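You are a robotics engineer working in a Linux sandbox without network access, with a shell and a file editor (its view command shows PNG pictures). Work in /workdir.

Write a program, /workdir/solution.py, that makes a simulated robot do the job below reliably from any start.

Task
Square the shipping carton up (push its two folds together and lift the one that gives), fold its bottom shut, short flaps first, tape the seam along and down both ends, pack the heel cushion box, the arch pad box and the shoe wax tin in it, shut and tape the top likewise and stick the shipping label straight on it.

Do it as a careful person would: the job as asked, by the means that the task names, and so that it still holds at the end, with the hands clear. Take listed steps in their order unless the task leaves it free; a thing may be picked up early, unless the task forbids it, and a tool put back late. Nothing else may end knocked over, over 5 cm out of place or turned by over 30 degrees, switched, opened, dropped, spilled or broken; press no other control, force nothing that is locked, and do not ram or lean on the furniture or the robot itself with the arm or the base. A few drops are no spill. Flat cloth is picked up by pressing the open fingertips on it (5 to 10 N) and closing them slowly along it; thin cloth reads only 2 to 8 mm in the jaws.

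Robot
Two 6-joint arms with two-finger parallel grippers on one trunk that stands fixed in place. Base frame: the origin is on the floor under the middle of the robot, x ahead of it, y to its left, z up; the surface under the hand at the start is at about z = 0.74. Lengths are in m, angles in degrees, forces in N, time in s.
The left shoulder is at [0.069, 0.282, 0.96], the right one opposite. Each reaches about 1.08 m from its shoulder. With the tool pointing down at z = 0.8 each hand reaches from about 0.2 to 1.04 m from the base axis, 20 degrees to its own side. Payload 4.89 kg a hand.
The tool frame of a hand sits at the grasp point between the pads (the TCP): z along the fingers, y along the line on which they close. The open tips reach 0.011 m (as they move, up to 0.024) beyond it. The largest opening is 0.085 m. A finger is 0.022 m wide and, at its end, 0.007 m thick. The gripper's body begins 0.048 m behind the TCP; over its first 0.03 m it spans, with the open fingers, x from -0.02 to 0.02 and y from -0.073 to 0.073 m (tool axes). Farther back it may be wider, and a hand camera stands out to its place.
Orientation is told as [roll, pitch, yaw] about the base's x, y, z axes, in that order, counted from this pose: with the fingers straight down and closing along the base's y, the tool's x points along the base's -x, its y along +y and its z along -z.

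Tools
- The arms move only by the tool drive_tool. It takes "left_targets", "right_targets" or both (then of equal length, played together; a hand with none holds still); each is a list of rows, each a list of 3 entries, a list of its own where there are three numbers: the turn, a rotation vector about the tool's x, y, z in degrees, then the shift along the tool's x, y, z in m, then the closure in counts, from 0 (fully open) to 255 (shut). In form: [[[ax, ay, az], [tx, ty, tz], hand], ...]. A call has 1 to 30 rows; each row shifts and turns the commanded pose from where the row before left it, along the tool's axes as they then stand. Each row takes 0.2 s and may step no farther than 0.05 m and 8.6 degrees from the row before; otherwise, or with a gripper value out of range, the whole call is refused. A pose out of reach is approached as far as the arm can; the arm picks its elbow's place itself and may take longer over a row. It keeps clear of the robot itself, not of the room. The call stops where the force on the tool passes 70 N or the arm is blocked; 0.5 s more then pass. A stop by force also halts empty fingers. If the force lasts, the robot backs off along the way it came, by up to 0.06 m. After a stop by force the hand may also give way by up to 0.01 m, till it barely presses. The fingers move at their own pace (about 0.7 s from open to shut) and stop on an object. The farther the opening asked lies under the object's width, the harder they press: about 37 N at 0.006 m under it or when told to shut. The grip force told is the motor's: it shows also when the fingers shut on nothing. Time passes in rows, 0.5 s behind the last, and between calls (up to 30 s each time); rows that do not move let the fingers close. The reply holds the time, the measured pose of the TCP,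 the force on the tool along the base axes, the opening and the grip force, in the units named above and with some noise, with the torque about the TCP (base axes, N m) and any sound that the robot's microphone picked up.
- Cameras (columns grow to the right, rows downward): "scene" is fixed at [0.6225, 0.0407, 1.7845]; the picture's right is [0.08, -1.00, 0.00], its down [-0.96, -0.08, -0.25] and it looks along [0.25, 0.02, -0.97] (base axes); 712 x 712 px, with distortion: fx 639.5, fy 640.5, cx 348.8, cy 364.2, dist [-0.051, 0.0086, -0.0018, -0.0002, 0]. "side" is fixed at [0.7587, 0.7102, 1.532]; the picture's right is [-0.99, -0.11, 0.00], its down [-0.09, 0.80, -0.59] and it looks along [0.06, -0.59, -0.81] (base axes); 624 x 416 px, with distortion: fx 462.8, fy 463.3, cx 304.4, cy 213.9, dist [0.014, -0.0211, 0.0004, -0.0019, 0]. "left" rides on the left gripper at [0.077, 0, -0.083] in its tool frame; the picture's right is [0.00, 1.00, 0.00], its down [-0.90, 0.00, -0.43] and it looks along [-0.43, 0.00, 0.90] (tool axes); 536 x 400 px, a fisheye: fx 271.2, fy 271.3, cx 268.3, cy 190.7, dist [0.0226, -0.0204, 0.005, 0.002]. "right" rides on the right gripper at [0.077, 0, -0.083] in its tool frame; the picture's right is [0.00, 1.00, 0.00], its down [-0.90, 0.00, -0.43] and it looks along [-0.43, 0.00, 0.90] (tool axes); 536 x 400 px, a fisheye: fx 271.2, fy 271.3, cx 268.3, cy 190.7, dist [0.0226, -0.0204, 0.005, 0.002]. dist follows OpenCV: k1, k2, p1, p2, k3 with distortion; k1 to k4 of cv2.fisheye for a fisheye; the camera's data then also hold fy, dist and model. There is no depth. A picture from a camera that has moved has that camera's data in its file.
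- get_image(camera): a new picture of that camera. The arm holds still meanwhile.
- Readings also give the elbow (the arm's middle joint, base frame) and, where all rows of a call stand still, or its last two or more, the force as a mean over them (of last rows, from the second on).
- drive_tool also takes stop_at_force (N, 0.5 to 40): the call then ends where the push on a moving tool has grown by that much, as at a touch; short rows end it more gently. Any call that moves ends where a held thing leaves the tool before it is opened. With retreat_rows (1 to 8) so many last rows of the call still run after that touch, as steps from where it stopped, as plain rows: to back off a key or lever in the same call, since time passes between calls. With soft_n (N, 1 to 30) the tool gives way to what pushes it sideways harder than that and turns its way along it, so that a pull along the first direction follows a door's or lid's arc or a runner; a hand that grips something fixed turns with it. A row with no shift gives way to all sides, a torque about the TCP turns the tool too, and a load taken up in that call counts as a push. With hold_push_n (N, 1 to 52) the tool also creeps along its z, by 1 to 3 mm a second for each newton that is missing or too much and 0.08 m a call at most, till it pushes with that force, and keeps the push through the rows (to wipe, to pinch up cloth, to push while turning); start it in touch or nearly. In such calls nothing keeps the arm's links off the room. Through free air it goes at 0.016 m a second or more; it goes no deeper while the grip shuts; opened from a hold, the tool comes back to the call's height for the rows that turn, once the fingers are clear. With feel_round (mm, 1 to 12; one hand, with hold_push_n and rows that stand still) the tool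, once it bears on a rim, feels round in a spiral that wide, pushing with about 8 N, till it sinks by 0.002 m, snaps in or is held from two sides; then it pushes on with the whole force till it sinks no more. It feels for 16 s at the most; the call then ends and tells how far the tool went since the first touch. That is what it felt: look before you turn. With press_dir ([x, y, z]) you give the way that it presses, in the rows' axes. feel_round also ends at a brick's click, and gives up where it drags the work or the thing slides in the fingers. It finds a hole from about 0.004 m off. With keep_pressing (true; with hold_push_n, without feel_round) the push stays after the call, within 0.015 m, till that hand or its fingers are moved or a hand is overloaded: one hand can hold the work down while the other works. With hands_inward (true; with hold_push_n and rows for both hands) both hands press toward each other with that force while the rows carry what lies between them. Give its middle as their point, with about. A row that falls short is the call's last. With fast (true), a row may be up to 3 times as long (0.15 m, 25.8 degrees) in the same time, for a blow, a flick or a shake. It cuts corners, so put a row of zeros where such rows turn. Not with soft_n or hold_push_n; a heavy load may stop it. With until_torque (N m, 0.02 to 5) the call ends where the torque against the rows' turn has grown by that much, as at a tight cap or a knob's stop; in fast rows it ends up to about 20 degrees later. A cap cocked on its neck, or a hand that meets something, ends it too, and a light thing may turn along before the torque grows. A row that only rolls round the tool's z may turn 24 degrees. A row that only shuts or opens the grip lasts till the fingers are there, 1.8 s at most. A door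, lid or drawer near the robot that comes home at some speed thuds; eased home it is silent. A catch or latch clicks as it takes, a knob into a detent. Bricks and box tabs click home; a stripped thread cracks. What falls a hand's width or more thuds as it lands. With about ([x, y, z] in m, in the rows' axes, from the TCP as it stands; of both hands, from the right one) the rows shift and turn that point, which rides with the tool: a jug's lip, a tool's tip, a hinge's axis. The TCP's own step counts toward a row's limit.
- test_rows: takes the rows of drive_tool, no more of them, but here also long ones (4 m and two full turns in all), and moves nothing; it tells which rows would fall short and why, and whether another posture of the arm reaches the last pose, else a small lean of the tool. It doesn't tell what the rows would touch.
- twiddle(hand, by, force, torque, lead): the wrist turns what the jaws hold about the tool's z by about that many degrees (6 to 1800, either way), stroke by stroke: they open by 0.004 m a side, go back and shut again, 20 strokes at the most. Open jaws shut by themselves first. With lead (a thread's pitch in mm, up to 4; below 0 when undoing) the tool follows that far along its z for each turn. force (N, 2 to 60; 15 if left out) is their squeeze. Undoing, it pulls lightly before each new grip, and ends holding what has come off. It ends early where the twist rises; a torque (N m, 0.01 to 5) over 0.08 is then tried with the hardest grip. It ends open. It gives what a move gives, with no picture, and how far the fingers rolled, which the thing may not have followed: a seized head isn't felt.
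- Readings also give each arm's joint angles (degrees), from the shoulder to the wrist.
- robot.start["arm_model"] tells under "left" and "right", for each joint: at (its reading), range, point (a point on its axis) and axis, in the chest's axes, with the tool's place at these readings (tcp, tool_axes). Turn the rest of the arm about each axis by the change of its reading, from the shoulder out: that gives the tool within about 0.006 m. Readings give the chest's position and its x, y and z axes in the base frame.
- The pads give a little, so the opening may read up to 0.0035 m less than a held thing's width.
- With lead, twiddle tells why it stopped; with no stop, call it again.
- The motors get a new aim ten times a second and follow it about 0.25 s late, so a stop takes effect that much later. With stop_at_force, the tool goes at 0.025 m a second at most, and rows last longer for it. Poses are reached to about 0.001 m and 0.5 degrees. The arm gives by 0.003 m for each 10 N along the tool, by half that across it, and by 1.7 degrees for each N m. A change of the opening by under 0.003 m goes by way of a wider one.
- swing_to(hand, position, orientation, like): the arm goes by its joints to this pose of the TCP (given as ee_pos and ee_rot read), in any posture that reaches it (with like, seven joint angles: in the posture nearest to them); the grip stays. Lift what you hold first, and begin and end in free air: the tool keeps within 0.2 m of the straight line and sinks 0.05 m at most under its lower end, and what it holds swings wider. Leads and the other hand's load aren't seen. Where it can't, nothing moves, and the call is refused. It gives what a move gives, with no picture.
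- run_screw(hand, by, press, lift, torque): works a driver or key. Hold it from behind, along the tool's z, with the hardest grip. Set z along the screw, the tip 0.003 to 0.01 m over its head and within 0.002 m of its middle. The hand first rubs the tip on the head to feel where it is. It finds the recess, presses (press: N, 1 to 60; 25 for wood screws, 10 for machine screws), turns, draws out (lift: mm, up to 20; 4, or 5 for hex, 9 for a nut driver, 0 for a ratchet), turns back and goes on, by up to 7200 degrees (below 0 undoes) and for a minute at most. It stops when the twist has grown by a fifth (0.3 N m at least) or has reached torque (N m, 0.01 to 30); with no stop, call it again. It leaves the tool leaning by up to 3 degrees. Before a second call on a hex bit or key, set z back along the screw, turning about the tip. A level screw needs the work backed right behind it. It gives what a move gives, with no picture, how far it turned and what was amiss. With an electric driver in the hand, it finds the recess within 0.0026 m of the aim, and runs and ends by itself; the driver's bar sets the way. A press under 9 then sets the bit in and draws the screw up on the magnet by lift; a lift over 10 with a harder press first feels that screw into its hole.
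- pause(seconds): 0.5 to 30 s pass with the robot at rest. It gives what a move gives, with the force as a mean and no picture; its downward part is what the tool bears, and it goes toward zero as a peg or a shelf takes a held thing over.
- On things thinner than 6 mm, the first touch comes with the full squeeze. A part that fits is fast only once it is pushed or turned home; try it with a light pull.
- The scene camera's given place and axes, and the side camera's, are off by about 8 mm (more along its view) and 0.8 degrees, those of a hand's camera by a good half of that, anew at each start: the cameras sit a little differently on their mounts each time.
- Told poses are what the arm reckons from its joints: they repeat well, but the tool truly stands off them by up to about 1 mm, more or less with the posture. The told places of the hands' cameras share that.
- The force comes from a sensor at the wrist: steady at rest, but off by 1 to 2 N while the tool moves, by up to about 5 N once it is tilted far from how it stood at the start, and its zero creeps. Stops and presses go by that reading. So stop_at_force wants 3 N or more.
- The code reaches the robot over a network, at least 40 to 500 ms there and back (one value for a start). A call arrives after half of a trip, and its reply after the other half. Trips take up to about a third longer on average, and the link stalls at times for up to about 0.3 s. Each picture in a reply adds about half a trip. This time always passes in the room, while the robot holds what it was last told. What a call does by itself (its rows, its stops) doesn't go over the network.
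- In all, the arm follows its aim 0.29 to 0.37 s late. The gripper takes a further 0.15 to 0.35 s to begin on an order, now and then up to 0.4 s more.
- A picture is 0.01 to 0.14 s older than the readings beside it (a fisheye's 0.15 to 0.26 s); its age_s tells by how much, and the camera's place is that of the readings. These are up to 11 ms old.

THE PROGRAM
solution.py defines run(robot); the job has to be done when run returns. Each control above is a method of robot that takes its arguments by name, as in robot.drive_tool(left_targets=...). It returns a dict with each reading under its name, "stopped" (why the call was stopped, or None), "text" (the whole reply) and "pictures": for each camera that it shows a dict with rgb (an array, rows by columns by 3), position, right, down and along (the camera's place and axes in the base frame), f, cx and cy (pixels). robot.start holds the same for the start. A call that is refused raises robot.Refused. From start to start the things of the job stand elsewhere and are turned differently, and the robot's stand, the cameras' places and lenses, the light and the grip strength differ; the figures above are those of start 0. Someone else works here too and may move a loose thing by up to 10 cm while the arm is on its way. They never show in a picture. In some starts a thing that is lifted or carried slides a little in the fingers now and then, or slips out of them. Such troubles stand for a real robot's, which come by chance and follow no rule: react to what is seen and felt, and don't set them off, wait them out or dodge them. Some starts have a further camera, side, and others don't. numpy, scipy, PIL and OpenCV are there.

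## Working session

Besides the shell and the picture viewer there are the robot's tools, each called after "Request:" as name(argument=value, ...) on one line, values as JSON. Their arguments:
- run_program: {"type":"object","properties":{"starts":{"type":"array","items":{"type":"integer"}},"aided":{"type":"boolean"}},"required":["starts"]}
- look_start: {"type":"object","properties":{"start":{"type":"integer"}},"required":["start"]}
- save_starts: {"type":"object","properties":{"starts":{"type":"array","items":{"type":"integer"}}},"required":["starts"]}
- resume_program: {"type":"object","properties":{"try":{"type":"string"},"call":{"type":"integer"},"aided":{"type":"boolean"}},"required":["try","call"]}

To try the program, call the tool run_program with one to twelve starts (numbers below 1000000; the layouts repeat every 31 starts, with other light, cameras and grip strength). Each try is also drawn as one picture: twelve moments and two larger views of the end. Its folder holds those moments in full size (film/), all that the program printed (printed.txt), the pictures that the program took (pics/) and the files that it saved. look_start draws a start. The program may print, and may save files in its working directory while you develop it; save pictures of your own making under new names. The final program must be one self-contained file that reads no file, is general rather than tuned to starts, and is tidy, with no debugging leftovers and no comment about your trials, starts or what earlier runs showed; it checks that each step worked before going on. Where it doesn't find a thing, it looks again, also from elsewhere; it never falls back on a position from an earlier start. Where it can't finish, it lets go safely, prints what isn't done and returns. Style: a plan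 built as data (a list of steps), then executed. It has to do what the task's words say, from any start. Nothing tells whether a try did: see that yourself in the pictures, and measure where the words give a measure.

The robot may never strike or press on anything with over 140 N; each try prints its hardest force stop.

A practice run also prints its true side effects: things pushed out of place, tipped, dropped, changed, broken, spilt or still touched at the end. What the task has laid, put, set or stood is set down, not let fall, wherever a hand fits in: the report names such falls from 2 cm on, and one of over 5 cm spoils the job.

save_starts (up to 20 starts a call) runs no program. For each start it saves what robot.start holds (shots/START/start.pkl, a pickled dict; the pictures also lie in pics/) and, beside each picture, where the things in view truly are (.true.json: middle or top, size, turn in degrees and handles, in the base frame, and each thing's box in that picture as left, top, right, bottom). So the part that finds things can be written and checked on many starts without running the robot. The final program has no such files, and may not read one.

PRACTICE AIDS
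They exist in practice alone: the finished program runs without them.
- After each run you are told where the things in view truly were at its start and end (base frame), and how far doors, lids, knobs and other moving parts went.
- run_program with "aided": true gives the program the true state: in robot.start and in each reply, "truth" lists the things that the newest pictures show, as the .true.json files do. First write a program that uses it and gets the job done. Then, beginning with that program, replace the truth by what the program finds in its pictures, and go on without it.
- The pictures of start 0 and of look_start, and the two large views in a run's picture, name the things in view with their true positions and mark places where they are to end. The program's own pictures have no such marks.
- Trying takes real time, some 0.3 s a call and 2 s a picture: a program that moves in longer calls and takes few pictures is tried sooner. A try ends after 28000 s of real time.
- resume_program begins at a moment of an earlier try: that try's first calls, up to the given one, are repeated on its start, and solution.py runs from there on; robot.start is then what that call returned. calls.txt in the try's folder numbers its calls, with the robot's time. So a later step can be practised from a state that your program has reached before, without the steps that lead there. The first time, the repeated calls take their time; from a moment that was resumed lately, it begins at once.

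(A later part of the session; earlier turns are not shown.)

```bash
cd /workdir && sed -n 331,746p dev/job.py
```

```text
            return {'left': touch_pose(vec(0, -0.04 + 0.02 * ramp(height, 0.03, 0.11), height), Z, R, OPEN).placed(*carton.top())}

        def flap(hand, angle, away=0.0, lean=None):
            out, radius = -Y * SIDE[hand], {'left': 0.08, 'right': 0.084}[hand]
            R = leaning(leans[hand] if lean is None else lean, out)
            pose = flap_pose(out * WIDTH / 2 - Z * 0.001, out, angle, radius - (radius - 0.055) * angle / 90, R, 0.05, away)
            return {hand: pose.placed(*carton.top())}

        if carton.flaps[1] > 35:
            return
        self.keep_in_place()
        leans = {'right': Y * 22, 'left': rig.choose([vec(along, -15, 0) for along in (0, 10, 20, 30)],
                                                     lambda lean: [flap('left', a, 0.02, lean) for a in (0, 45, 90)], ['carton'])}
        self.bench.approach(carton, {**press(0.11), **flap('right', 0, 0.025)})
        rig.move(press(0.03), press(-0.028), step=0.025, dwell=1)
        rig.move(*(flap('right', a) for a in (0, 8, 16, 25, 35, 45, 60, 75, 90)), flap('right', 90, -0.004))
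        rig.move(press(0.125))
        rig.travel(flap('left', 0, 0.02))
        rig.move(*(flap('left', a) for a in np.linspace(0, 92, 9)))
        rig.pause(4)
        rig.move(*({**flap('left', a, away), **flap('right', a, away)} for a, away in ((70, 0), (50, 0), (35, 0.03))))
        carton.flaps[:] = LONG_FOLDED
        self.bench.find(carton)
        require(carton.flaps[1] > 35, 'the long flaps do not stay down')

    # ---- taking and setting down

    def take(self, hand, thing, grasps, width, balls):
        """Picks a thing up by one of its grasps; where reach is short, the hand leans and the thing tilts into it."""
        rig, bench = self.rig, self.bench
        openings = (max(width + 0.02, min(width + 0.033, 0.07)), width + 0.015, width + 0.01, width + 0.007)

        def reach(opening, roll, grasp):
            pose = grasp.placed(thing.foot(), thing.axes())
            return Pose(pose.p, pose.R @ rot(X, roll), opening)

        opening, roll, grasp = rig.choose(product(openings, (0, -5, 5, -10, 10), grasps),
                                          lambda option: [{hand: reach(*option).back(d)} for d in (0, 0.08)],
                                          [thing.name, 'order board', 'bench'], 0.004)
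        bench.approach(thing, {hand: reach(opening, roll, grasp).back(0.08) - thing.sidestep()})
        pose = reach(opening, roll, grasp)
        rig.move({hand: pose.back(0.04) - thing.sidestep()}, step=0.02)
        if rig.move({hand: pose - thing.sidestep()}, {hand: pose}, stop_at_force=15):
            rig.grip(**{hand: 0.0})
        if abs(rig.opening(hand) - width) > 0.007:
            rig.grip(**{hand: opening})
            bench.missing.append(thing)
            raise Failure('the %s is not in the fingers' % thing.name)
        self.held[hand] = Held(thing, grasp, balls)
        self.homes.setdefault(thing, (pose, thing.place))
        rig.load[hand] = self.held[hand].load()
        bench.things.remove(thing)
        bench.map_room()
        rig.move({hand: rig.aim[hand] + Z * 0.015}, {hand: rig.aim[hand] + vec(-0.01, 0, 0.07)}, step=0.025)
        self.check_hold(hand)

    def is_holding(self, hand):
        return self.rig.opening(hand) > 0.006

    def feel_hold(self, hand):
        require(self.is_holding(hand), 'the %s has slipped out of the fingers' % self.held[hand].name)

    def see_hold(self, hand):
        """Sees how the thing sits in the hand."""
        held, views = self.held[hand], self.bench.shoot(hand)
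        self.feel_hold(hand)
        held.pose = self.rig.measured(hand)
        fit = refine(held, held.place, views)
        if fit.share < 0.7:
            fit = best_fit(fit, [refine(held, place, views) for place in held.other_shapes()], 0.1)
        if fit.share > 0.5:
            held.place = fit.place
        self.rig.load[hand] = held.load()

    def check_hold(self, hand):
        self.see_hold(hand)
        held = self.held[hand]
        require(np.abs(held.place[:3]).max() < 0.013 and abs(held.place[3]) < held.thing.most_turn,
                'the %s has slid in the fingers' % held.name)

    def set_down(self, hand, pose):
        """Lowers the held thing from over its place until it stands, and opens the fingers as the pose says."""
        rig, held = self.rig, self.held[hand]
        shut = held.carrying(pose).opened(0.0)
        self.feel_hold(hand)
        for force in (3.5, 6):
            touched = not rig.move({hand: shut - Z * 0.025}, step=0.004, stop_at_force=force)
            self.feel_hold(hand)
            require(touched, 'the %s finds nothing to stand on' % held.name)
            if rig.aim[hand].p[2] < shut.p[2] + 0.005:
                break
        self.held[hand] = rig.load[hand] = None
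        del self.homes[held.thing]
        rig.grip(**{hand: pose.o})

    def put_back(self, hand):
        """Sets the held thing down where it was first taken from."""
        rig, held = self.rig, self.held[hand]
        pose, place = self.homes[held.thing]
        rig.travel({OTHER[hand]: PARKED[OTHER[hand]], hand: held.carrying(pose.opened(0.0) + vec(-0.01, 0, 0.11))})
        self.see_hold(hand)
        rig.move(*({hand: held.carrying(pose.opened(0.0) + Z * up)} for up in (0.1, 0.02)), step=0.025, stop_at_force=12)
        self.set_down(hand, pose)
        held.thing.place = place
        self.bench.things.append(held.thing)
        self.bench.map_room()
        rig.move(*({hand: rig.aim[hand].back(distance) - held.thing.sidestep()} for distance in (0, 0.08)))

    # ---- taping

    def take_gun(self):
        self.take('right', self.bench.gun, [GUN_GRASP + Z * GUN_HEIGHT], 0.022, GUN_BALLS + (0, 0, GUN_HEIGHT, 0))

    def return_gun(self):
        if self.bench.gun in self.homes:
            if not self.held['right']:
                self.take_gun()
            self.put_back('right')

    def tape(self):
        """Holds the long flaps shut and runs a strip up one end, along the seam and down the other end."""
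        rig, carton, offset = self.rig, self.carton, np.zeros(3)

        def hold(height, o):
            return {'left': touch_pose(vec(0.06, 0, height), Z, leaning(X * 20, X), o).placed(*carton.top())}

        def steady(height, along, lean):
            return {'left': touch_pose(vec(along, -0.07, height), Z, leaning(-Y * lean, -Y)).placed(origin, Q)}

        def roller(way_point):
            return {'right': self.held['right'].carrying(roller_pose(*(way_point + offset)).placed(origin, Q))}

        def roll(way, step):
            rig.move(*(roller(way_point) for way_point in way), step=step, turn=6, dwell=2)

        def lay(way, step):
            roll(way, step)
            require(not rig.heard('snap'), 'the tape has torn')

        def lean_on_end(force):
            """Corrects the way toward this push on the far wall; tells whether the push is nearly there."""
            excess = (rig.force('right') - idle_force) @ Q[:, 0] - force
            offset[0] += np.clip(excess * 0.4, -2.5, 2.5)
            return excess > -2.5

        self.keep_in_place()
        self.take_gun()
        self.bench.approach(carton, hold(0.11, OPEN))
        origin, Q = carton.top()
        rig.move(hold(0.06, OPEN), hold(0.004, 0.065), hold(-0.009, 0.065), step=0.014)
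        carton.flaps[:] = FLAPS_SHUT
        self.bench.map_room()

        rig.travel(roller(TAPE_START - X * 25))
        self.check_hold('right')
        roll([TAPE_START - X * 12], 0.012)
        idle_force, idle_torque, reach, push = rig.force('right'), rig.torque('right'), -4.0, 0.0
        rig.sounds, shut, walls = '', rig.opening('right'), []
        while push < 6 - 1.5 * rig.heard('rip') and rig.opening('right') < shut + 0.001 - 0.0006 * rig.heard('rip'):
            reach += np.clip((5.7 - push) * 1.2, 1, 4)
            require(reach < 24, 'the roller does not meet the carton')
            roll([TAPE_START + X * reach], 0.006)
            push = (rig.torque('right') - idle_torque) @ Q[:, 1] / 0.164
            walls += [reach - push * 1.2] * bool(push > 3)
        offset[0] = min(walls, default=reach - push * 1.2)
        lay(TAPE_UP_WALL, 0.008)
        require(rig.heard('rip'), 'the tape did not take hold')
        lay(TAPE_ONTO_TOP, 0.008)
        offset[1] = np.clip(((rig.force('right') - idle_force)[2] - 10) * 0.35, -4, 4)
        lay(TAPE_FIRST_HALF, 0.012)

        rest = [roller(way_point) for way_point in TAPE_FIRST_HALF[-1:] + TAPE_SECOND_HALF + (TAPE_END,)]
        spot = rig.choose(product((0, -0.03, 0.03), (15, 25, 35)),
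                          lambda spot: [{**steady(0, *spot), **station} for station in rest], ['carton'])
        rig.move({'left': rig.aim['left'].back(0.04).opened(OPEN) + Q[:, 0] * 0.02})
        rig.travel(steady(0.03, *spot), margin=0.015)
        free_force = rig.force('left')
        rig.move(steady(-0.005, *spot), step=0.012, dwell=2)
        rig.bear_down('left', 20, free_force)

        lay(TAPE_SECOND_HALF, 0.012)
        offset[:2] = offset[0] + offset[1], 0
        lay(TAPE_ROUND_EDGE, 0.005)
        for _ in range(6):
            if (rig.force('right') - idle_force)[2] > 5:
                lay(TAPE_OFF_EDGE, 0.005)
            elif lean_on_end(5.5):
                break
            else:
                lay(TAPE_ROUND_EDGE[-1:], 0.005)
        roll([TAPE_END], 0.008)
        for steepness in (40, 48, 52, 55, 58, 61, 65, 70):
            lean_on_end(5.5 if steepness < 50 else 7)
            roll([TAPE_END + Z * steepness], 0.008)
            if rig.heard('snap'):
                break
        rig.move(roller(TAPE_END + vec(30, 0, steepness)), steady(0.05, *spot), step=0.015)

    def check_tape(self):
        """Looks for flaps that stay shut, and for the strip along the seam and on both end walls."""
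        bench, carton, views = self.bench, self.carton, []
        azimuths = {'left': (140, 120, 160), 'right': (300, 285, 270)}
        spots = [(vec(along, 0, 0), Z) for along in np.linspace(-0.1, 0.1, 7)]
        spots += [(vec(end * HALF_LENGTH, 0, -depth), X * end) for end in (-1, 1) for depth in (0.012, 0.025)]

        def is_taped(spot, normal):
            origin, Q = carton.top()
            points = origin + (spot + np.outer((-0.055, -0.008, 0.008, 0.055), Y)) @ Q.T
            contrasts = [view.tape_contrast(points, Q @ normal) for view in views]
            return max((c for c in contrasts if c is not None), default=1) > 0.12

        for turn in range(3):
            self.rig.travel(bench.viewpoints(carton.top()[0], HANDS, turn, azimuths, 0.26, 0.2))
            views = bench.shoot('scene', *HANDS) + views
            if not bench.locate(carton, views[:3]):
                views = bench.find(carton)
            bench.map_room()
            require(carton.flaps[1] > 80, 'the flaps do not stay shut')
            spots = [spot for spot in spots if not is_taped(*spot)]
            if not spots:
                carton.bottom_shut = True
                return
        raise Failure('the tape does not cover the seam')

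    # ---- packing

    def pack(self, name, along, across, inset, camera, lean):
        """Sets an article on the carton's floor, at a place given from its middle; it goes in clear of the wall."""
        rig, bench, carton, article = self.rig, self.bench, self.carton, self.bench.goods[name]
        width, grasp = article.extent(article.place[4])[1], Pose(Z * 0.028, leaning(-Y * lean, Y * camera), 0.0)
        corners = all_corners(article.shape_in_hand())

        def stowed(inset=0.0, up=0.0):
            return (grasp + vec(along, across + inset, 2 * BOARD + up)).placed(carton.foot(), carton.top()[1])

        if bench.is_in_carton(article.place):
            bench.things.remove(article)
            return bench.map_room()
        self.keep_in_place()
        grasps = sorted((grasp.placed(Z * article.place[3], yawed(turn)) for turn in article.grip_turns()),
                        key=lambda option: np.linalg.norm(turn_between(article.axes() @ option.R, stowed().R)))
        self.take('left', article, grasps, width, np.c_[corners, np.full(len(corners), 0.002)])
        bench.approach(carton, {'left': stowed(inset, 0.215)})
        self.check_hold('left')
        way = stowed(inset, 0.21), stowed(inset, 0.05), stowed(inset, 0.05), stowed(0, 0.048)
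        lowered = rig.move(*({'left': self.held['left'].carrying(pose)} for pose in way), step=0.025, dwell=1, stop_at_force=20)
        require(lowered, 'something is in the way')
        self.set_down('left', stowed().opened(width + 0.012))
        rig.move({'left': rig.aim['left'] + Z * 0.05}, {'left': stowed(inset / 2, 0.22).opened(width + 0.012)}, step=0.035)

    # ---- labelling

    def label_poses(self):
        """The left hand looks on while the right one holds the label over the carton."""
        watch = self.bench.viewpoints(self.carton.top()[0], ['left'], 0, {'left': (60, 80, 40)}, 0.24, 0.17)
        return {**watch, 'right': laying_pose(60, 0.16, 30).placed(*self.carton.top())}

    def peel_label(self):
        """Pinches the label's free end and peels it off the feeder."""
        rig, bench, feeder = self.rig, self.bench, self.bench.feeder

        def peel(ahead, up, o=0.0, pitch=20):
            point = vec(LABEL_PINCH - LABEL_LENGTH / 2 + ahead, 0, FEEDER_HEIGHT + 0.0005 + up)
            return {'right': pinch_pose(point, X, pitch, o).placed(feeder.foot(), feeder.axes())}

        if feeder not in bench.settled:
            self.keep_in_place()
            bench.approach(feeder, peel(-0.045, 0.002, 0.03, 27), margin=0.015)
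            rig.move(peel(0, 0.002, 0.03), step=0.015)
            rig.move(peel(0, 0.006), dwell=4, may_stop=True)
            rig.move(*(peel(*way) for way in LABEL_PEEL), step=0.012)
            rig.load['right'] = balls_along((0, 0, 0.07), (0, 0, 0.1), 0.05)
            bench.settled.append(feeder)
        rig.travel(self.label_poses())
        if refine(feeder, feeder.place, bench.shoot('scene'), bench.others(feeder)).share > 0.7:
            rig.load['right'] = None
            bench.settled.remove(feeder)
            raise Failure('the label is still on the feeder')

    def lay_label(self):
        """Lays the label along one top flap, from its far edge on, and presses it down."""
        rig, carton = self.rig, self.carton

        def press(along, height, lean):
            return {'left': touch_pose(LABEL_EDGE + vec(along, 0, height), Z, leaning(lean, -X), 0.05).placed(*carton.top())}

        def dabs(*spots):
            return [press(along, height, lean) for along in spots for height in (0.01, -0.004, -0.004, 0.01)]

        if rig.load['right'] is None:
            return
        self.bench.approach(carton, self.label_poses())
        rig.load['right'] = None
        rig.move(*({'right': laying_pose(*way).placed(*carton.top())} for way in LABEL_ARC), step=0.009)
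        lean = rig.choose([vec(along, across, 0) for across in (-8, 0, 8, 16) for along in (-8, 0)],
                          lambda lean: [{**press(along, 0.03, lean), 'right': rig.aim['right']} for along in (0.023, 0.06)],
                          ['carton'], 0.012)
        rig.travel(press(0.023, 0.03, lean), margin=0.015)
        rig.move(*dabs(0.023, 0.06)[:-1], step=0.012)
        loose = rig.aim['right'].opened(0.008) + Z * 0.001
        rig.move({'right': loose}, dwell=3, may_stop=True)
        rig.move({'right': loose.back(0.04)}, {'right': loose.back(0.08) + Z * 0.03}, step=0.008)
        rig.move(press(0.06, 0.01, lean), *dabs(0.095, 0.122), press(0.122, 0.06, lean), step=0.012)

    def check_label(self):
        bench, carton = self.bench, self.carton
        views = bench.find(carton)
        origin, Q = carton.top()
        label = Label('label', *(origin + Q[:, 1] * LABEL_EDGE[1])[:2], carton.place[2] + 90, origin[2] - TABLE + 0.001)
        require(bench.locate(label, views), 'the label is not on the carton')
        require(abs(wrap(label.place[2] - carton.place[2], 90)) < 5, 'the label is not straight')

    # ---- ending, and mending what went wrong

    def withdraw(self):
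        self.rig.travel(PARKED)

    def free_hands(self):
        """Takes the hands off whatever they touch, notes what they have lost and puts back what they hold."""
        rig, bench, retreats = self.rig, self.bench, {}
        rig.pause()
        for hand, held in self.held.items():
            if held and not self.is_holding(hand):
                pose, place = self.homes[held.thing]
                held.thing.elsewhere, held.thing.dropped = [held.thing.place], True
                held.thing.place = np.r_[place[:2] + (rig.aim[hand].p - pose.p)[:2], place[2:]]
                self.held[hand] = rig.load[hand] = None
                bench.things.append(held.thing)
                bench.missing.append(held.thing)
            if rig.room_gap(rig.body(hand), ['back']) < 0.02:
                aim = rig.aim[hand] if rig.load[hand] is not None else rig.aim[hand].opened(max(rig.aim[hand].o, 0.01))
                retreats[hand] = max(aim.back(0.04) + Z * 0.02, aim + Z * 0.05, key=lambda pose: min(slack(joints(hand, pose)), 0))
        if retreats:
            rig.move(retreats, step=0.015, may_stop=True)
        for hand in HANDS:
            if self.held[hand]:
                self.put_back(hand)

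    def recover(self):
        """After a step has failed, frees the hands and looks anew, from other sides."""
        bench = self.bench
        bench.side += 1
        self.free_hands()
        if bench.surveyed:
            for thing in dict.fromkeys(bench.missing + [self.carton]):
                bench.find(thing)
                bench.missing = [other for other in bench.missing if other is not thing]

    def let_go(self):
        """Sets down, right where it is, whatever could not be put back."""
        rig = self.rig
        for hand in HANDS:
            if rig.load[hand] is not None:
                rig.move({hand: rig.aim[hand] + Z * (TABLE - rig.aim[hand].p[2])}, stop_at_force=4)
                rig.load[hand] = None
                rig.grip(**{hand: OPEN})
                rig.move({hand: rig.aim[hand] + Z * 0.1}, may_stop=True)


# A step that fails is tried again, after going back by so many steps.
Step = namedtuple('Step', 'title action arguments back tries', defaults=((), 0, 6))

PLAN = [
    Step('find the things on the bench', Job.survey),
    Step('make room at the folds of the carton', Job.make_room),
    Step('push the folds together and lift one', Job.open_up, back=1),
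    Step('set the carton square', Job.set_square),
    Step('stand it bottom up', Job.carry, (BOTTOM_UP, 0)),
    Step('turn its bottom seam to the gun', Job.carry, (BOTTOM_UP, WORK_YAW)),
    Step('fold the short bottom flaps', Job.fold_short_flaps, (125,)),
    Step('fold the long bottom flaps', Job.fold_long_flaps),
    Step('tape the bottom', Job.tape),
    Step('put the gun back', Job.return_gun),
    Step('check the bottom tape', Job.check_tape, back=2, tries=4),
    Step('lay the carton on its side', Job.carry, (TURNED, 0)),
    Step('stand it top up', Job.carry, (TOP_UP, 0)),
    Step('turn its top seam to the gun', Job.carry, (TOP_UP, WORK_YAW)),
    Step('pack the heel cushion box', Job.pack, ('heel cushion box', 0.036, -0.033, 0.009, 1, 3)),
    Step('pack the arch pad box', Job.pack, ('arch pad box', -0.036, -0.022, 0, 1, 4)),
    Step('pack the shoe wax tin', Job.pack, ('shoe wax tin', 0.036, 0.057, -0.012, -1, 12)),
    Step('fold the short top flaps', Job.fold_short_flaps, (120,)),
    Step('fold the long top flaps', Job.fold_long_flaps),
    Step('tape the top', Job.tape),
    Step('put the gun back', Job.return_gun),
    Step('check the top tape', Job.check_tape, back=2, tries=4),
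    Step('peel the label off the feeder', Job.peel_label),
    Step('stick the label on', Job.lay_label),
    Step('check the label', Job.check_label, tries=2),
    Step('take the hands away', Job.withdraw),
]


def run(robot):
    job, troubles = Job(robot), (Failure, ValueError, robot.Refused)
    number, failures, upset = 0, Counter(), False
    while number < len(PLAN):
        step = PLAN[number]
        try:
            if upset:
                job.recover()
                upset = False
            step.action(job, *step.arguments)
            number += 1
        except troubles as trouble:
            print('Trouble while trying to %s: %s.' % (step.title, trouble))
            failures[number] += 1
            if failures[number] >= step.tries:
                break
            number, upset = number - step.back * (not upset), True
    else:
        print('The carton is packed, taped and labelled.')
        return
    for action in (job.free_hands, job.let_go, job.withdraw):
        with suppress(*troubles):
            action()
    print('Not done: %s.' % '; '.join(step.title for step in PLAN[number:]))
```

Request:
run_program(starts=[124,126,130,135,137,140,142,146,148,149,152,153])

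```text
start 124: the program ran to its end; ended at 754 s after 380 calls; force stops 0; side effects: none; picture: runs/048_start124/film.png
truly, at the start (base frame, m): shipping carton middle [0.845, 0.09, 0.742], turned -107.0 degrees; heel cushion box middle [0.872, 0.438, 0.767], turned 136.0 degrees; shipping carton inside top [0.803, 0.103, 0.833], turned -107.0 degrees; arch pad box middle [0.817, 0.381, 0.764], turned 136.0 degrees; shoe wax tin middle [0.762, 0.323, 0.761], turned 136.0 degrees; shipping label middle [0.717, -0.301, 0.815], turned -104.0 degrees; shipping carton back bottom flap middle [0.7, -0.053, 0.752], turned to 0.0 degrees (shut 90.0, open 0.0); shipping carton right bottom flap middle [0.698, -0.074, 0.745], turned to -0.0 degrees (shut 90.0, open 0.0); label feeder middle [0.731, -0.304, 0.777], turned -104.0 degrees; shipping carton back wall middle [0.792, -0.082, 0.752], turned to 178.0 degrees (shut 90.0, open 0.0); order board middle [0.818, 0.382, 0.744], turned 136.0 degrees; shipping carton left bottom flap middle [0.763, 0.136, 0.749], turned to 0.0 degrees (shut 90.0, open 0.0); shipping carton front bottom flap middle [0.754, 0.118, 0.742], turned to 0.0 degrees (shut 90.0, open 0.0); shipping carton back top flap middle [0.884, -0.111, 0.752], turned to 0.0 degrees (shut 90.0, open 0.0)
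truly, at the end (base frame, m): shipping carton middle [0.795, 0.1, 0.792], turned -40.0 degrees; heel cushion box middle [0.729, 0.074, 0.765], turned 51.0 degrees; shipping carton inside top [0.737, 0.03, 0.748], turned -40.0 degrees; arch pad box middle [0.779, 0.023, 0.762], turned 50.0 degrees; shoe wax tin middle [0.678, 0.009, 0.76], turned 146.0 degrees; shipping label middle [0.714, -0.002, 0.845], turned -129.0 degrees; label feeder middle [0.731, -0.304, 0.777], turned -104.0 degrees; order board middle [0.818, 0.382, 0.744], turned 136.0 degrees; red tape gun middle [0.884, -0.336, 0.769], turned 89.0 degrees; shipping carton left top flap middle [0.688, 0.071, 0.839], turned to 89.9 degrees (shut 90.0, open 0.0); shipping carton left wall middle [0.652, 0.099, 0.792], turned to 88.6 degrees (shut 90.0, open 0.0)
truly, parts that move: shipping carton back bottom flap turns from 90 (shut) to 0 (open) degrees: 0 at the start, 0 to 90.3 on the way, 90 at the end; shipping carton right bottom flap turns from 90 (shut) to 0 (open) degrees: -0 at the start, -0 to 118.1 on the way, 89.7 at the end; shipping carton back wall turns from 90 (shut) to 0 (open) degrees: 178 at the start, 48.5 to 178 on the way, 91.4 at the end; shipping carton left bottom flap turns from 90 (shut) to 0 (open) degrees: 0 at the start, 0 to 117.1 on the way, 89.7 at the end; shipping carton front bottom flap turns from 90 (shut) to 0 (open) degrees: 0 at the start, 0 to 90.3 on the way, 90 at the end; shipping carton back top flap turns from 90 (shut) to 0 (open) degrees: 0 at the start, -0.4 to 90.3 on the way, 90.1 at the end; shipping carton left wall turns from 90 (shut) to 0 (open) degrees: 2 at the start, 2 to 131.5 on the way, 88.6 at the end; shipping carton left top flap turns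 from 90 (shut) to 0 (open) degrees: 0 at the start, 0 to 113.9 on the way, 89.9 at the end
The carton is packed, taped and labelled.

start 126: the program ran to its end; ended at 801 s after 364 calls; force stops 0; side effects: none; picture: runs/048_start126/film.png
truly, at the start (base frame, m): shipping carton middle [0.788, 0.07, 0.742], turned -90.0 degrees; heel cushion box middle [0.853, 0.449, 0.767], turned -171.0 degrees; shipping carton inside top [0.743, 0.07, 0.833], turned -90.0 degrees; arch pad box middle [0.865, 0.37, 0.764], turned -171.0 degrees; shoe wax tin middle [0.877, 0.292, 0.761], turned -171.0 degrees; shipping label middle [0.709, -0.34, 0.815], turned -90.0 degrees; shipping carton back bottom flap middle [0.692, -0.11, 0.752], turned to 0.0 degrees (shut 90.0, open 0.0); shipping carton right bottom flap middle [0.696, -0.13, 0.745], turned to -0.0 degrees (shut 90.0, open 0.0); label feeder middle [0.723, -0.34, 0.777], turned -90.0 degrees; shipping carton back wall middle [0.788, -0.11, 0.752], turned to 178.0 degrees (shut 90.0, open 0.0); shipping carton front bottom flap middle [0.692, 0.07, 0.742], turned to 0.0 degrees (shut 90.0, open 0.0); shipping carton left bottom flap middle [0.696, 0.09, 0.749], turned to 0.0 degrees (shut 90.0, open 0.0); shipping carton back top flap middle [0.884, -0.11, 0.752], turned to 0.0 degrees (shut 90.0, open 0.0); shipping carton left wall middle [0.788, 0.09, 0.749], turned to 2.0 degrees (shut 90.0, open 0.0); order board middle [0.865, 0.372, 0.744], turned -171.0 degrees
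truly, at the end (base frame, m): shipping carton middle [0.797, 0.1, 0.792], turned -39.0 degrees; heel cushion box middle [0.732, 0.072, 0.765], turned -128.0 degrees; shipping carton inside top [0.739, 0.029, 0.748], turned -39.0 degrees; arch pad box middle [0.781, 0.023, 0.762], turned -129.0 degrees; shoe wax tin middle [0.679, 0.009, 0.76], turned -166.0 degrees; shipping label middle [0.717, -0.004, 0.845], turned -129.0 degrees; label feeder middle [0.723, -0.34, 0.777], turned -90.0 degrees; red tape gun middle [0.892, -0.405, 0.769], turned 89.0 degrees; order board middle [0.865, 0.372, 0.744], turned -171.0 degrees; shipping carton left top flap middle [0.689, 0.07, 0.839], turned to 89.8 degrees (shut 90.0, open 0.0); shipping carton left wall middle [0.653, 0.099, 0.792], turned to 89.0 degrees (shut 90.0, open 0.0)
truly, parts that move: shipping carton back bottom flap turns from 90 (shut) to 0 (open) degrees: 0 at the start, 0 to 90.3 on the way, 90 at the end; shipping carton right bottom flap turns from 90 (shut) to 0 (open) degrees: -0 at the start, -0 to 125 on the way, 89.7 at the end; shipping carton back wall turns from 90 (shut) to 0 (open) degrees: 178 at the start, 48.7 to 178 on the way, 91 at the end; shipping carton front bottom flap turns from 90 (shut) to 0 (open) degrees: 0 at the start, 0 to 90.3 on the way, 90 at the end; shipping carton left bottom flap turns from 90 (shut) to 0 (open) degrees: 0 at the start, 0 to 114.5 on the way, 89.7 at the end; shipping carton back top flap turns from 90 (shut) to 0 (open) degrees: 0 at the start, 0 to 90.3 on the way, 90 at the end; shipping carton left wall turns from 90 (shut) to 0 (open) degrees: 2 at the start, 2 to 131.3 on the way, 89 at the end; shipping carton left top flap turns from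 90 (shut) to 0 (open) degrees: 0 at the start, 0 to 112.9 on the way, 89.8 at the end
The carton is packed, taped and labelled.

start 130: the program ran to its end; ended at 851 s after 424 calls; force stops 0; side effects: none; picture: runs/048_start130/film.png
truly, at the start (base frame, m): shipping carton middle [0.788, 0.02, 0.742], turned -90.0 degrees; heel cushion box middle [0.754, 0.236, 0.767], turned -63.0 degrees; shipping carton inside top [0.743, 0.02, 0.833], turned -90.0 degrees; arch pad box middle [0.825, 0.272, 0.764], turned -63.0 degrees; shoe wax tin middle [0.895, 0.308, 0.761], turned -63.0 degrees; shipping label middle [0.709, -0.39, 0.815], turned -90.0 degrees; label feeder middle [0.723, -0.39, 0.777], turned -90.0 degrees; shipping carton back bottom flap middle [0.692, -0.16, 0.752], turned to 0.0 degrees (shut 90.0, open 0.0); shipping carton right bottom flap middle [0.696, -0.18, 0.745], turned to -0.0 degrees (shut 90.0, open 0.0); shipping carton back wall middle [0.788, -0.16, 0.752], turned to 178.0 degrees (shut 90.0, open 0.0); shipping carton back top flap middle [0.884, -0.16, 0.752], turned to 0.0 degrees (shut 90.0, open 0.0); red tape gun middle [0.888, -0.455, 0.769], turned 90.0 degrees; shipping carton front bottom flap middle [0.692, 0.02, 0.742], turned to 0.0 degrees (shut 90.0, open 0.0); shipping carton left bottom flap middle [0.696, 0.04, 0.749], turned to 0.0 degrees (shut 90.0, open 0.0)
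truly, at the end (base frame, m): shipping carton middle [0.792, 0.0, 0.792], turned -40.0 degrees; heel cushion box middle [0.726, -0.025, 0.765], turned -129.0 degrees; shipping carton inside top [0.734, -0.07, 0.748], turned -40.0 degrees; arch pad box middle [0.777, -0.077, 0.762], turned -130.0 degrees; shoe wax tin middle [0.673, -0.09, 0.76], turned 3.0 degrees; shipping label middle [0.713, -0.105, 0.845], turned -129.0 degrees; label feeder middle [0.723, -0.39, 0.777], turned -90.0 degrees; shipping carton back top flap middle [0.708, -0.109, 0.843], turned to 90.0 degrees (shut 90.0, open 0.0); shipping carton back wall middle [0.679, -0.144, 0.792], turned to 91.5 degrees (shut 90.0, open 0.0); red tape gun middle [0.885, -0.455, 0.769], turned 89.0 degrees; order board middle [0.823, 0.271, 0.744], turned -63.0 degrees; shipping carton right top flap middle [0.786, -0.115, 0.839], turned to 89.9 degrees (shut 90.0, open 0.0); shipping carton right wall middle [0.822, -0.143, 0.792], turned to 88.5 degrees (shut 90.0, open 0.0)
truly, parts that move: shipping carton back bottom flap turns from 90 (shut) to 0 (open) degrees: 0 at the start, 0 to 90.3 on the way, 90 at the end; shipping carton right bottom flap turns from 90 (shut) to 0 (open) degrees: -0 at the start, -0 to 124.6 on the way, 89.7 at the end; shipping carton back wall turns from 90 (shut) to 0 (open) degrees: 178 at the start, 48.4 to 178 on the way, 91.5 at the end; shipping carton back top flap turns from 90 (shut) to 0 (open) degrees: 0 at the start, -1 to 90.3 on the way, 90 at the end; shipping carton front bottom flap turns from 90 (shut) to 0 (open) degrees: 0 at the start, 0 to 90.3 on the way, 90 at the end; shipping carton left bottom flap turns from 90 (shut) to 0 (open) degrees: 0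 at the start, 0 to 113.9 on the way, 89.7 at the end; shipping carton left wall turns from 90 (shut) to 0 (open) degrees: 2 at the start, 2 to 131.6 on the way, 88.5 at the end; shipping carton left top flap turns from 90 (shut) to 0 (open) degrees: 0 at the start, 0 to 112.9 on the way, 89.9 at the end
Trouble while trying to pack the shoe wax tin: a move was stopped in row 4 (left hand): the held thing left the tool.
Trouble while trying to pack the shoe wax tin: a move was stopped in row 9 (left hand): the held thing left the tool.
Trouble while trying to check the label: no clear way for the arms.
The carton is packed, taped and labelled.

start 135: the program ran to its end; ended at 768 s after 432 calls; force stops 0; side effects: none; picture: runs/048_start135/film.png
truly, at the start (base frame, m): shipping carton middle [0.807, 0.081, 0.742], turned -85.0 degrees; heel cushion box middle [0.841, 0.351, 0.767], turned -110.0 degrees; shipping carton inside top [0.762, 0.077, 0.833], turned -85.0 degrees; arch pad box middle [0.916, 0.323, 0.764], turned -110.0 degrees; shoe wax tin middle [0.991, 0.296, 0.761], turned -110.0 degrees; shipping label middle [0.784, -0.286, 0.815], turned -88.0 degrees; shipping carton back bottom flap middle [0.726, -0.106, 0.752], turned to 0.0 degrees (shut 90.0, open 0.0); shipping carton right bottom flap middle [0.732, -0.126, 0.745], turned to -0.0 degrees (shut 90.0, open 0.0); label feeder middle [0.798, -0.285, 0.777], turned -88.0 degrees; shipping carton back wall middle [0.822, -0.098, 0.752], turned to 178.0 degrees (shut 90.0, open 0.0); shipping carton front bottom flap middle [0.711, 0.073, 0.742], turned to 0.0 degrees (shut 90.0, open 0.0); shipping carton left bottom flap middle [0.713, 0.093, 0.749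], turned to 0.0 degrees (shut 90.0, open 0.0); shipping carton left wall middle [0.805, 0.101, 0.749], turned to 2.0 degrees (shut 90.0, open 0.0)
truly, at the end (base frame, m): shipping carton middle [0.791, 0.111, 0.792], turned -37.0 degrees; heel cushion box middle [0.728, 0.083, 0.765], turned -127.0 degrees; shipping carton inside top [0.735, 0.038, 0.748], turned -37.0 degrees; arch pad box middle [0.778, 0.033, 0.762], turned -127.0 degrees; shoe wax tin middle [0.677, 0.014, 0.76], turned -178.0 degrees; shipping label middle [0.784, -0.286, 0.815], turned -88.0 degrees; label feeder middle [0.798, -0.285, 0.777], turned -88.0 degrees; shipping carton left top flap middle [0.686, 0.078, 0.839], turned to 90.0 degrees (shut 90.0, open 0.0); shipping carton left wall middle [0.649, 0.104, 0.792], turned to 87.9 degrees (shut 90.0, open 0.0); shipping carton front top flap middle [0.763, 0.075, 0.843], turned to 90.2 degrees (shut 90.0, open 0.0)
truly, parts that move: shipping carton back bottom flap turns from 90 (shut) to 0 (open) degrees: 0 at the start, 0 to 90.3 on the way, 90 at the end; shipping carton right bottom flap turns from 90 (shut) to 0 (open) degrees: -0 at the start, -0 to 123.6 on the way, 89.7 at the end; shipping carton back wall turns from 90 (shut) to 0 (open) degrees: 178 at the start, 48.2 to 178 on the way, 92.1 at the end; shipping carton front bottom flap turns from 90 (shut) to 0 (open) degrees: 0 at the start, -3.1 to 90.3 on the way, 90 at the end; shipping carton left bottom flap turns from 90 (shut) to 0 (open) degrees: 0 at the start, 0 to 115.7 on the way, 89.7 at the end; shipping carton left wall turns from 90 (shut) to 0 (open) degrees: 2 at the start, 2 to 131.8 on the way, 87.9 at the end; shipping carton left top flap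 turns from 90 (shut) to 0 (open) degrees: 0 at the start, 0 to 114 on the way, 90 at the end; shipping carton front top flap turns from 90 (shut) to 0 (open) degrees: 0 at the start, -0.7 to 90.3 on the way, 90.2 at the end
Trouble while trying to peel the label off the feeder: the label feeder is no longer where it was.
Trouble while trying to peel the label off the feeder: the label feeder is no longer where it was.
Trouble while trying to peel the label off the feeder: the label feeder is no longer where it was.
Trouble while trying to peel the label off the feeder: the label feeder is no longer where it was.
Trouble while trying to peel the label off the feeder: the label feeder is no longer where it was.
Trouble while trying to peel the label off the feeder: the label feeder is no longer where it was.
Not done: peel the label off the feeder; stick the label on; check the label; take the hands away.

start 137: the program ran to its end; ended at 725 s after 376 calls; force stops 0; side effects: none; picture: runs/048_start137/film.png
truly, at the start (base frame, m): shipping carton middle [0.83, 0.001, 0.742], turned -89.0 degrees; heel cushion box middle [0.897, 0.321, 0.767], turned 122.0 degrees; shipping carton inside top [0.785, 0.0, 0.833], turned -89.0 degrees; arch pad box middle [0.829, 0.278, 0.764], turned 122.0 degrees; shoe wax tin middle [0.762, 0.236, 0.761], turned 122.0 degrees; shipping label middle [0.688, -0.384, 0.815], turned -71.0 degrees; shipping carton back bottom flap middle [0.738, -0.181, 0.752], turned to 0.0 degrees (shut 90.0, open 0.0); label feeder middle [0.701, -0.379, 0.777], turned -71.0 degrees; shipping carton back wall middle [0.834, -0.179, 0.752], turned to 178.0 degrees (shut 90.0, open 0.0); shipping carton front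 bottom flap middle [0.734, -0.001, 0.742], turned to 0.0 degrees (shut 90.0, open 0.0); shipping carton left bottom flap middle [0.737, 0.019, 0.749], turned to 0.0 degrees (shut 90.0, open 0.0); shipping carton back top flap middle [0.93, -0.176, 0.752], turned to 0.0 degrees (shut 90.0, open 0.0); shipping carton left wall middle [0.829, 0.021, 0.749], turned to 2.0 degrees (shut 90.0, open 0.0); red tape gun middle [0.889, -0.466, 0.769], turned 94.0 degrees; order board middle [0.831, 0.279, 0.744], turned 122.0 degrees
truly, at the end (base frame, m): shipping carton middle [0.795, 0.005, 0.792], turned -38.0 degrees; heel cushion box middle [0.73, -0.024, 0.765], turned 52.0 degrees; shipping carton inside top [0.738, -0.067, 0.748], turned -38.0 degrees; arch pad box middle [0.783, -0.074, 0.762], turned 52.0 degrees; shoe wax tin middle [0.678, -0.089, 0.76], turned 129.0 degrees; shipping label middle [0.716, -0.102, 0.845], turned -129.0 degrees; label feeder middle [0.701, -0.379, 0.777], turned -71.0 degrees; shipping carton back top flap middle [0.714, -0.107, 0.843], turned to 90.0 degrees (shut 90.0, open 0.0); shipping carton back wall middle [0.686, -0.143, 0.792], turned to 92.1 degrees (shut 90.0, open 0.0); red tape gun middle [0.887, -0.465, 0.769], turned 92.0 degrees; order board middle [0.831, 0.279, 0.744], turned 122.0 degrees; shipping carton right top flap middle [0.792, -0.111, 0.839], turned to 89.9 degrees (shut 90.0, open 0.0)
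truly, parts that move: shipping carton back bottom flap turns from 90 (shut) to 0 (open) degrees: 0 at the start, 0 to 90.3 on the way, 90 at the end; shipping carton back wall turns from 90 (shut) to 0 (open) degrees: 178 at the start, 48.7 to 178 on the way, 92.1 at the end; shipping carton front bottom flap turns from 90 (shut) to 0 (open) degrees: 0 at the start, 0 to 90.3 on the way, 90 at the end; shipping carton left bottom flap turns from 90 (shut) to 0 (open) degrees: 0 at the start, 0 to 113.5 on the way, 89.7 at the end; shipping carton back top flap turns from 90 (shut) to 0 (open) degrees: 0 at the start, -0.5 to 90.3 on the way, 90 at the end; shipping carton left wall turns from 90 (shut) to 0 (open) degrees: 2 at the start, 2 to 131.3 on the way, 87.9 at the end; shipping carton left top flap turns from 90 (shut) to 0 (open) degrees: 0 at the start, 0 to 112.5 on the way, 89.9 at the end; shipping carton front top flap turns from 90 (shut) to 0 (open) degrees: 0 at the start, -1.8 to 90.3 on the way, 90.1 at the end
The carton is packed, taped and labelled.

start 140: the program ran to its end; ended at 861 s after 429 calls; force stops 0; side effects: none; picture: runs/048_start140/film.png
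truly, at the start (base frame, m): shipping carton middle [0.753, -0.009, 0.742], turned -63.0 degrees; heel cushion box middle [0.836, 0.24, 0.767], turned -36.0 degrees; shipping carton inside top [0.713, -0.029, 0.833], turned -63.0 degrees; arch pad box middle [0.883, 0.305, 0.764], turned -36.0 degrees; shoe wax tin middle [0.93, 0.368, 0.761], turned -36.0 degrees; shipping label middle [0.678, -0.394, 0.815], turned -74.0 degrees; shipping carton back bottom flap middle [0.748, -0.213, 0.752], turned to 0.0 degrees (shut 90.0, open 0.0); label feeder middle [0.692, -0.39, 0.777], turned -74.0 degrees; shipping carton right bottom flap middle [0.76, -0.229, 0.745], turned to -0.0 degrees (shut 90.0, open 0.0); shipping carton front bottom flap middle [0.667, -0.053, 0.742], turned to 0.0 degrees (shut 90.0, open 0.0); shipping carton left bottom flap middle [0.661, -0.033, 0.749], turned to 0.0 degrees (shut 90.0, open 0.0); shipping carton back wall middle [0.834, -0.17, 0.752], turned to 178.0 degrees (shut 90.0, open 0.0); shipping carton right wall middle [0.843, -0.188, 0.745], turned to 2.0 degrees (shut 90.0, open 0.0); shipping carton left wall middle [0.743, 0.009, 0.749], turned to 2.0 degrees (shut 90.0, open 0.0); red tape gun middle [0.871, -0.423, 0.769], turned 85.0 degrees; shipping carton back top flap middle [0.92, -0.126, 0.752], turned to 0.0 degrees (shut 90.0, open 0.0)
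truly, at the end (base frame, m): shipping carton middle [0.794, 0.033, 0.792], turned -40.0 degrees; heel cushion box middle [0.729, 0.01, 0.765], turned 50.0 degrees; shipping carton inside top [0.735, -0.037, 0.748], turned -40.0 degrees; arch pad box middle [0.779, -0.043, 0.762], turned 50.0 degrees; shoe wax tin middle [0.675, -0.058, 0.76], turned -47.0 degrees; shipping label middle [0.714, -0.071, 0.845], turned -133.0 degrees; label feeder middle [0.692, -0.39, 0.777], turned -74.0 degrees; red tape gun middle [0.872, -0.423, 0.769], turned 84.0 degrees; shipping carton back wall middle [0.681, -0.111, 0.792], turned to 92.0 degrees (shut 90.0, open 0.0); shipping carton back top flap middle [0.71, -0.076, 0.843], turned to 90.1 degrees (shut 90.0, open 0.0); order board middle [0.882, 0.303, 0.744], turned -36.0 degrees; shipping carton right top flap middle [0.787, -0.083, 0.839], turned to 89.9 degrees (shut 90.0, open 0.0)
truly, parts that move: shipping carton back bottom flap turns from 90 (shut) to 0 (open) degrees: 0 at the start, -1.5 to 90.3 on the way, 90 at the end; shipping carton right bottom flap turns from 90 (shut) to 0 (open) degrees: -0 at the start, -0 to 126 on the way, 89.7 at the end; shipping carton front bottom flap turns from 90 (shut) to 0 (open) degrees: 0 at the start, -1.5 to 90.3 on the way, 90 at the end; shipping carton left bottom flap turns from 90 (shut) to 0 (open) degrees: 0 at the start, 0 to 116.5 on the way, 89.7 at the end; shipping carton back wall turns from 90 (shut) to 0 (open) degrees: 178 at the start, 48.7 to 178 on the way, 92 at the end; shipping carton right wall turns from 90 (shut) to 0 (open) degrees: 2 at the start, 2 to 131.3 on the way, 88 at the end; shipping carton left wall turns from 90 (shut) to 0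 (open) degrees: 2 at the start, 2 to 131.3 on the way, 88 at the end; shipping carton back top flap turns from 90 (shut) to 0 (open) degrees: 0 at the start, 0 to 90.3 on the way, 90.1 at the end
Trouble while trying to pack the heel cushion box: a move was stopped in row 12 (left hand): the held thing left the tool.
The carton is packed, taped and labelled.

start 142: the program ran to its end; ended at 770 s after 380 calls; force stops 0; side effects: none; picture: runs/048_start142/film.png
truly, at the start (base frame, m): shipping carton middle [0.815, 0.251, 0.742], turned -78.0 degrees; heel cushion box middle [0.926, 0.434, 0.767], turned -6.0 degrees; shipping carton inside top [0.771, 0.241, 0.833], turned -78.0 degrees; arch pad box middle [0.935, 0.514, 0.764], turned -6.0 degrees; shoe wax tin middle [0.944, 0.592, 0.761], turned -6.0 degrees; shipping label middle [0.712, -0.153, 0.815], turned -79.0 degrees; label feeder middle [0.726, -0.15, 0.777], turned -79.0 degrees; shipping carton back bottom flap middle [0.759, 0.055, 0.752], turned to 0.0 degrees (shut 90.0, open 0.0); shipping carton right bottom flap middle [0.767, 0.036, 0.745], turned to -0.0 degrees (shut 90.0, open 0.0); shipping carton back wall middle [0.853, 0.075, 0.752], turned to 178.0 degrees (shut 90.0, open 0.0); shipping carton left bottom flap middle [0.72, 0.251, 0.749], turned to 0.0 degrees (shut 90.0, open 0.0); shipping carton front bottom flap middle [0.721, 0.23, 0.742], turned to 0.0 degrees (shut 90.0, open 0.0); shipping carton left wall middle [0.811, 0.27, 0.749], turned to 2.0 degrees (shut 90.0, open 0.0)
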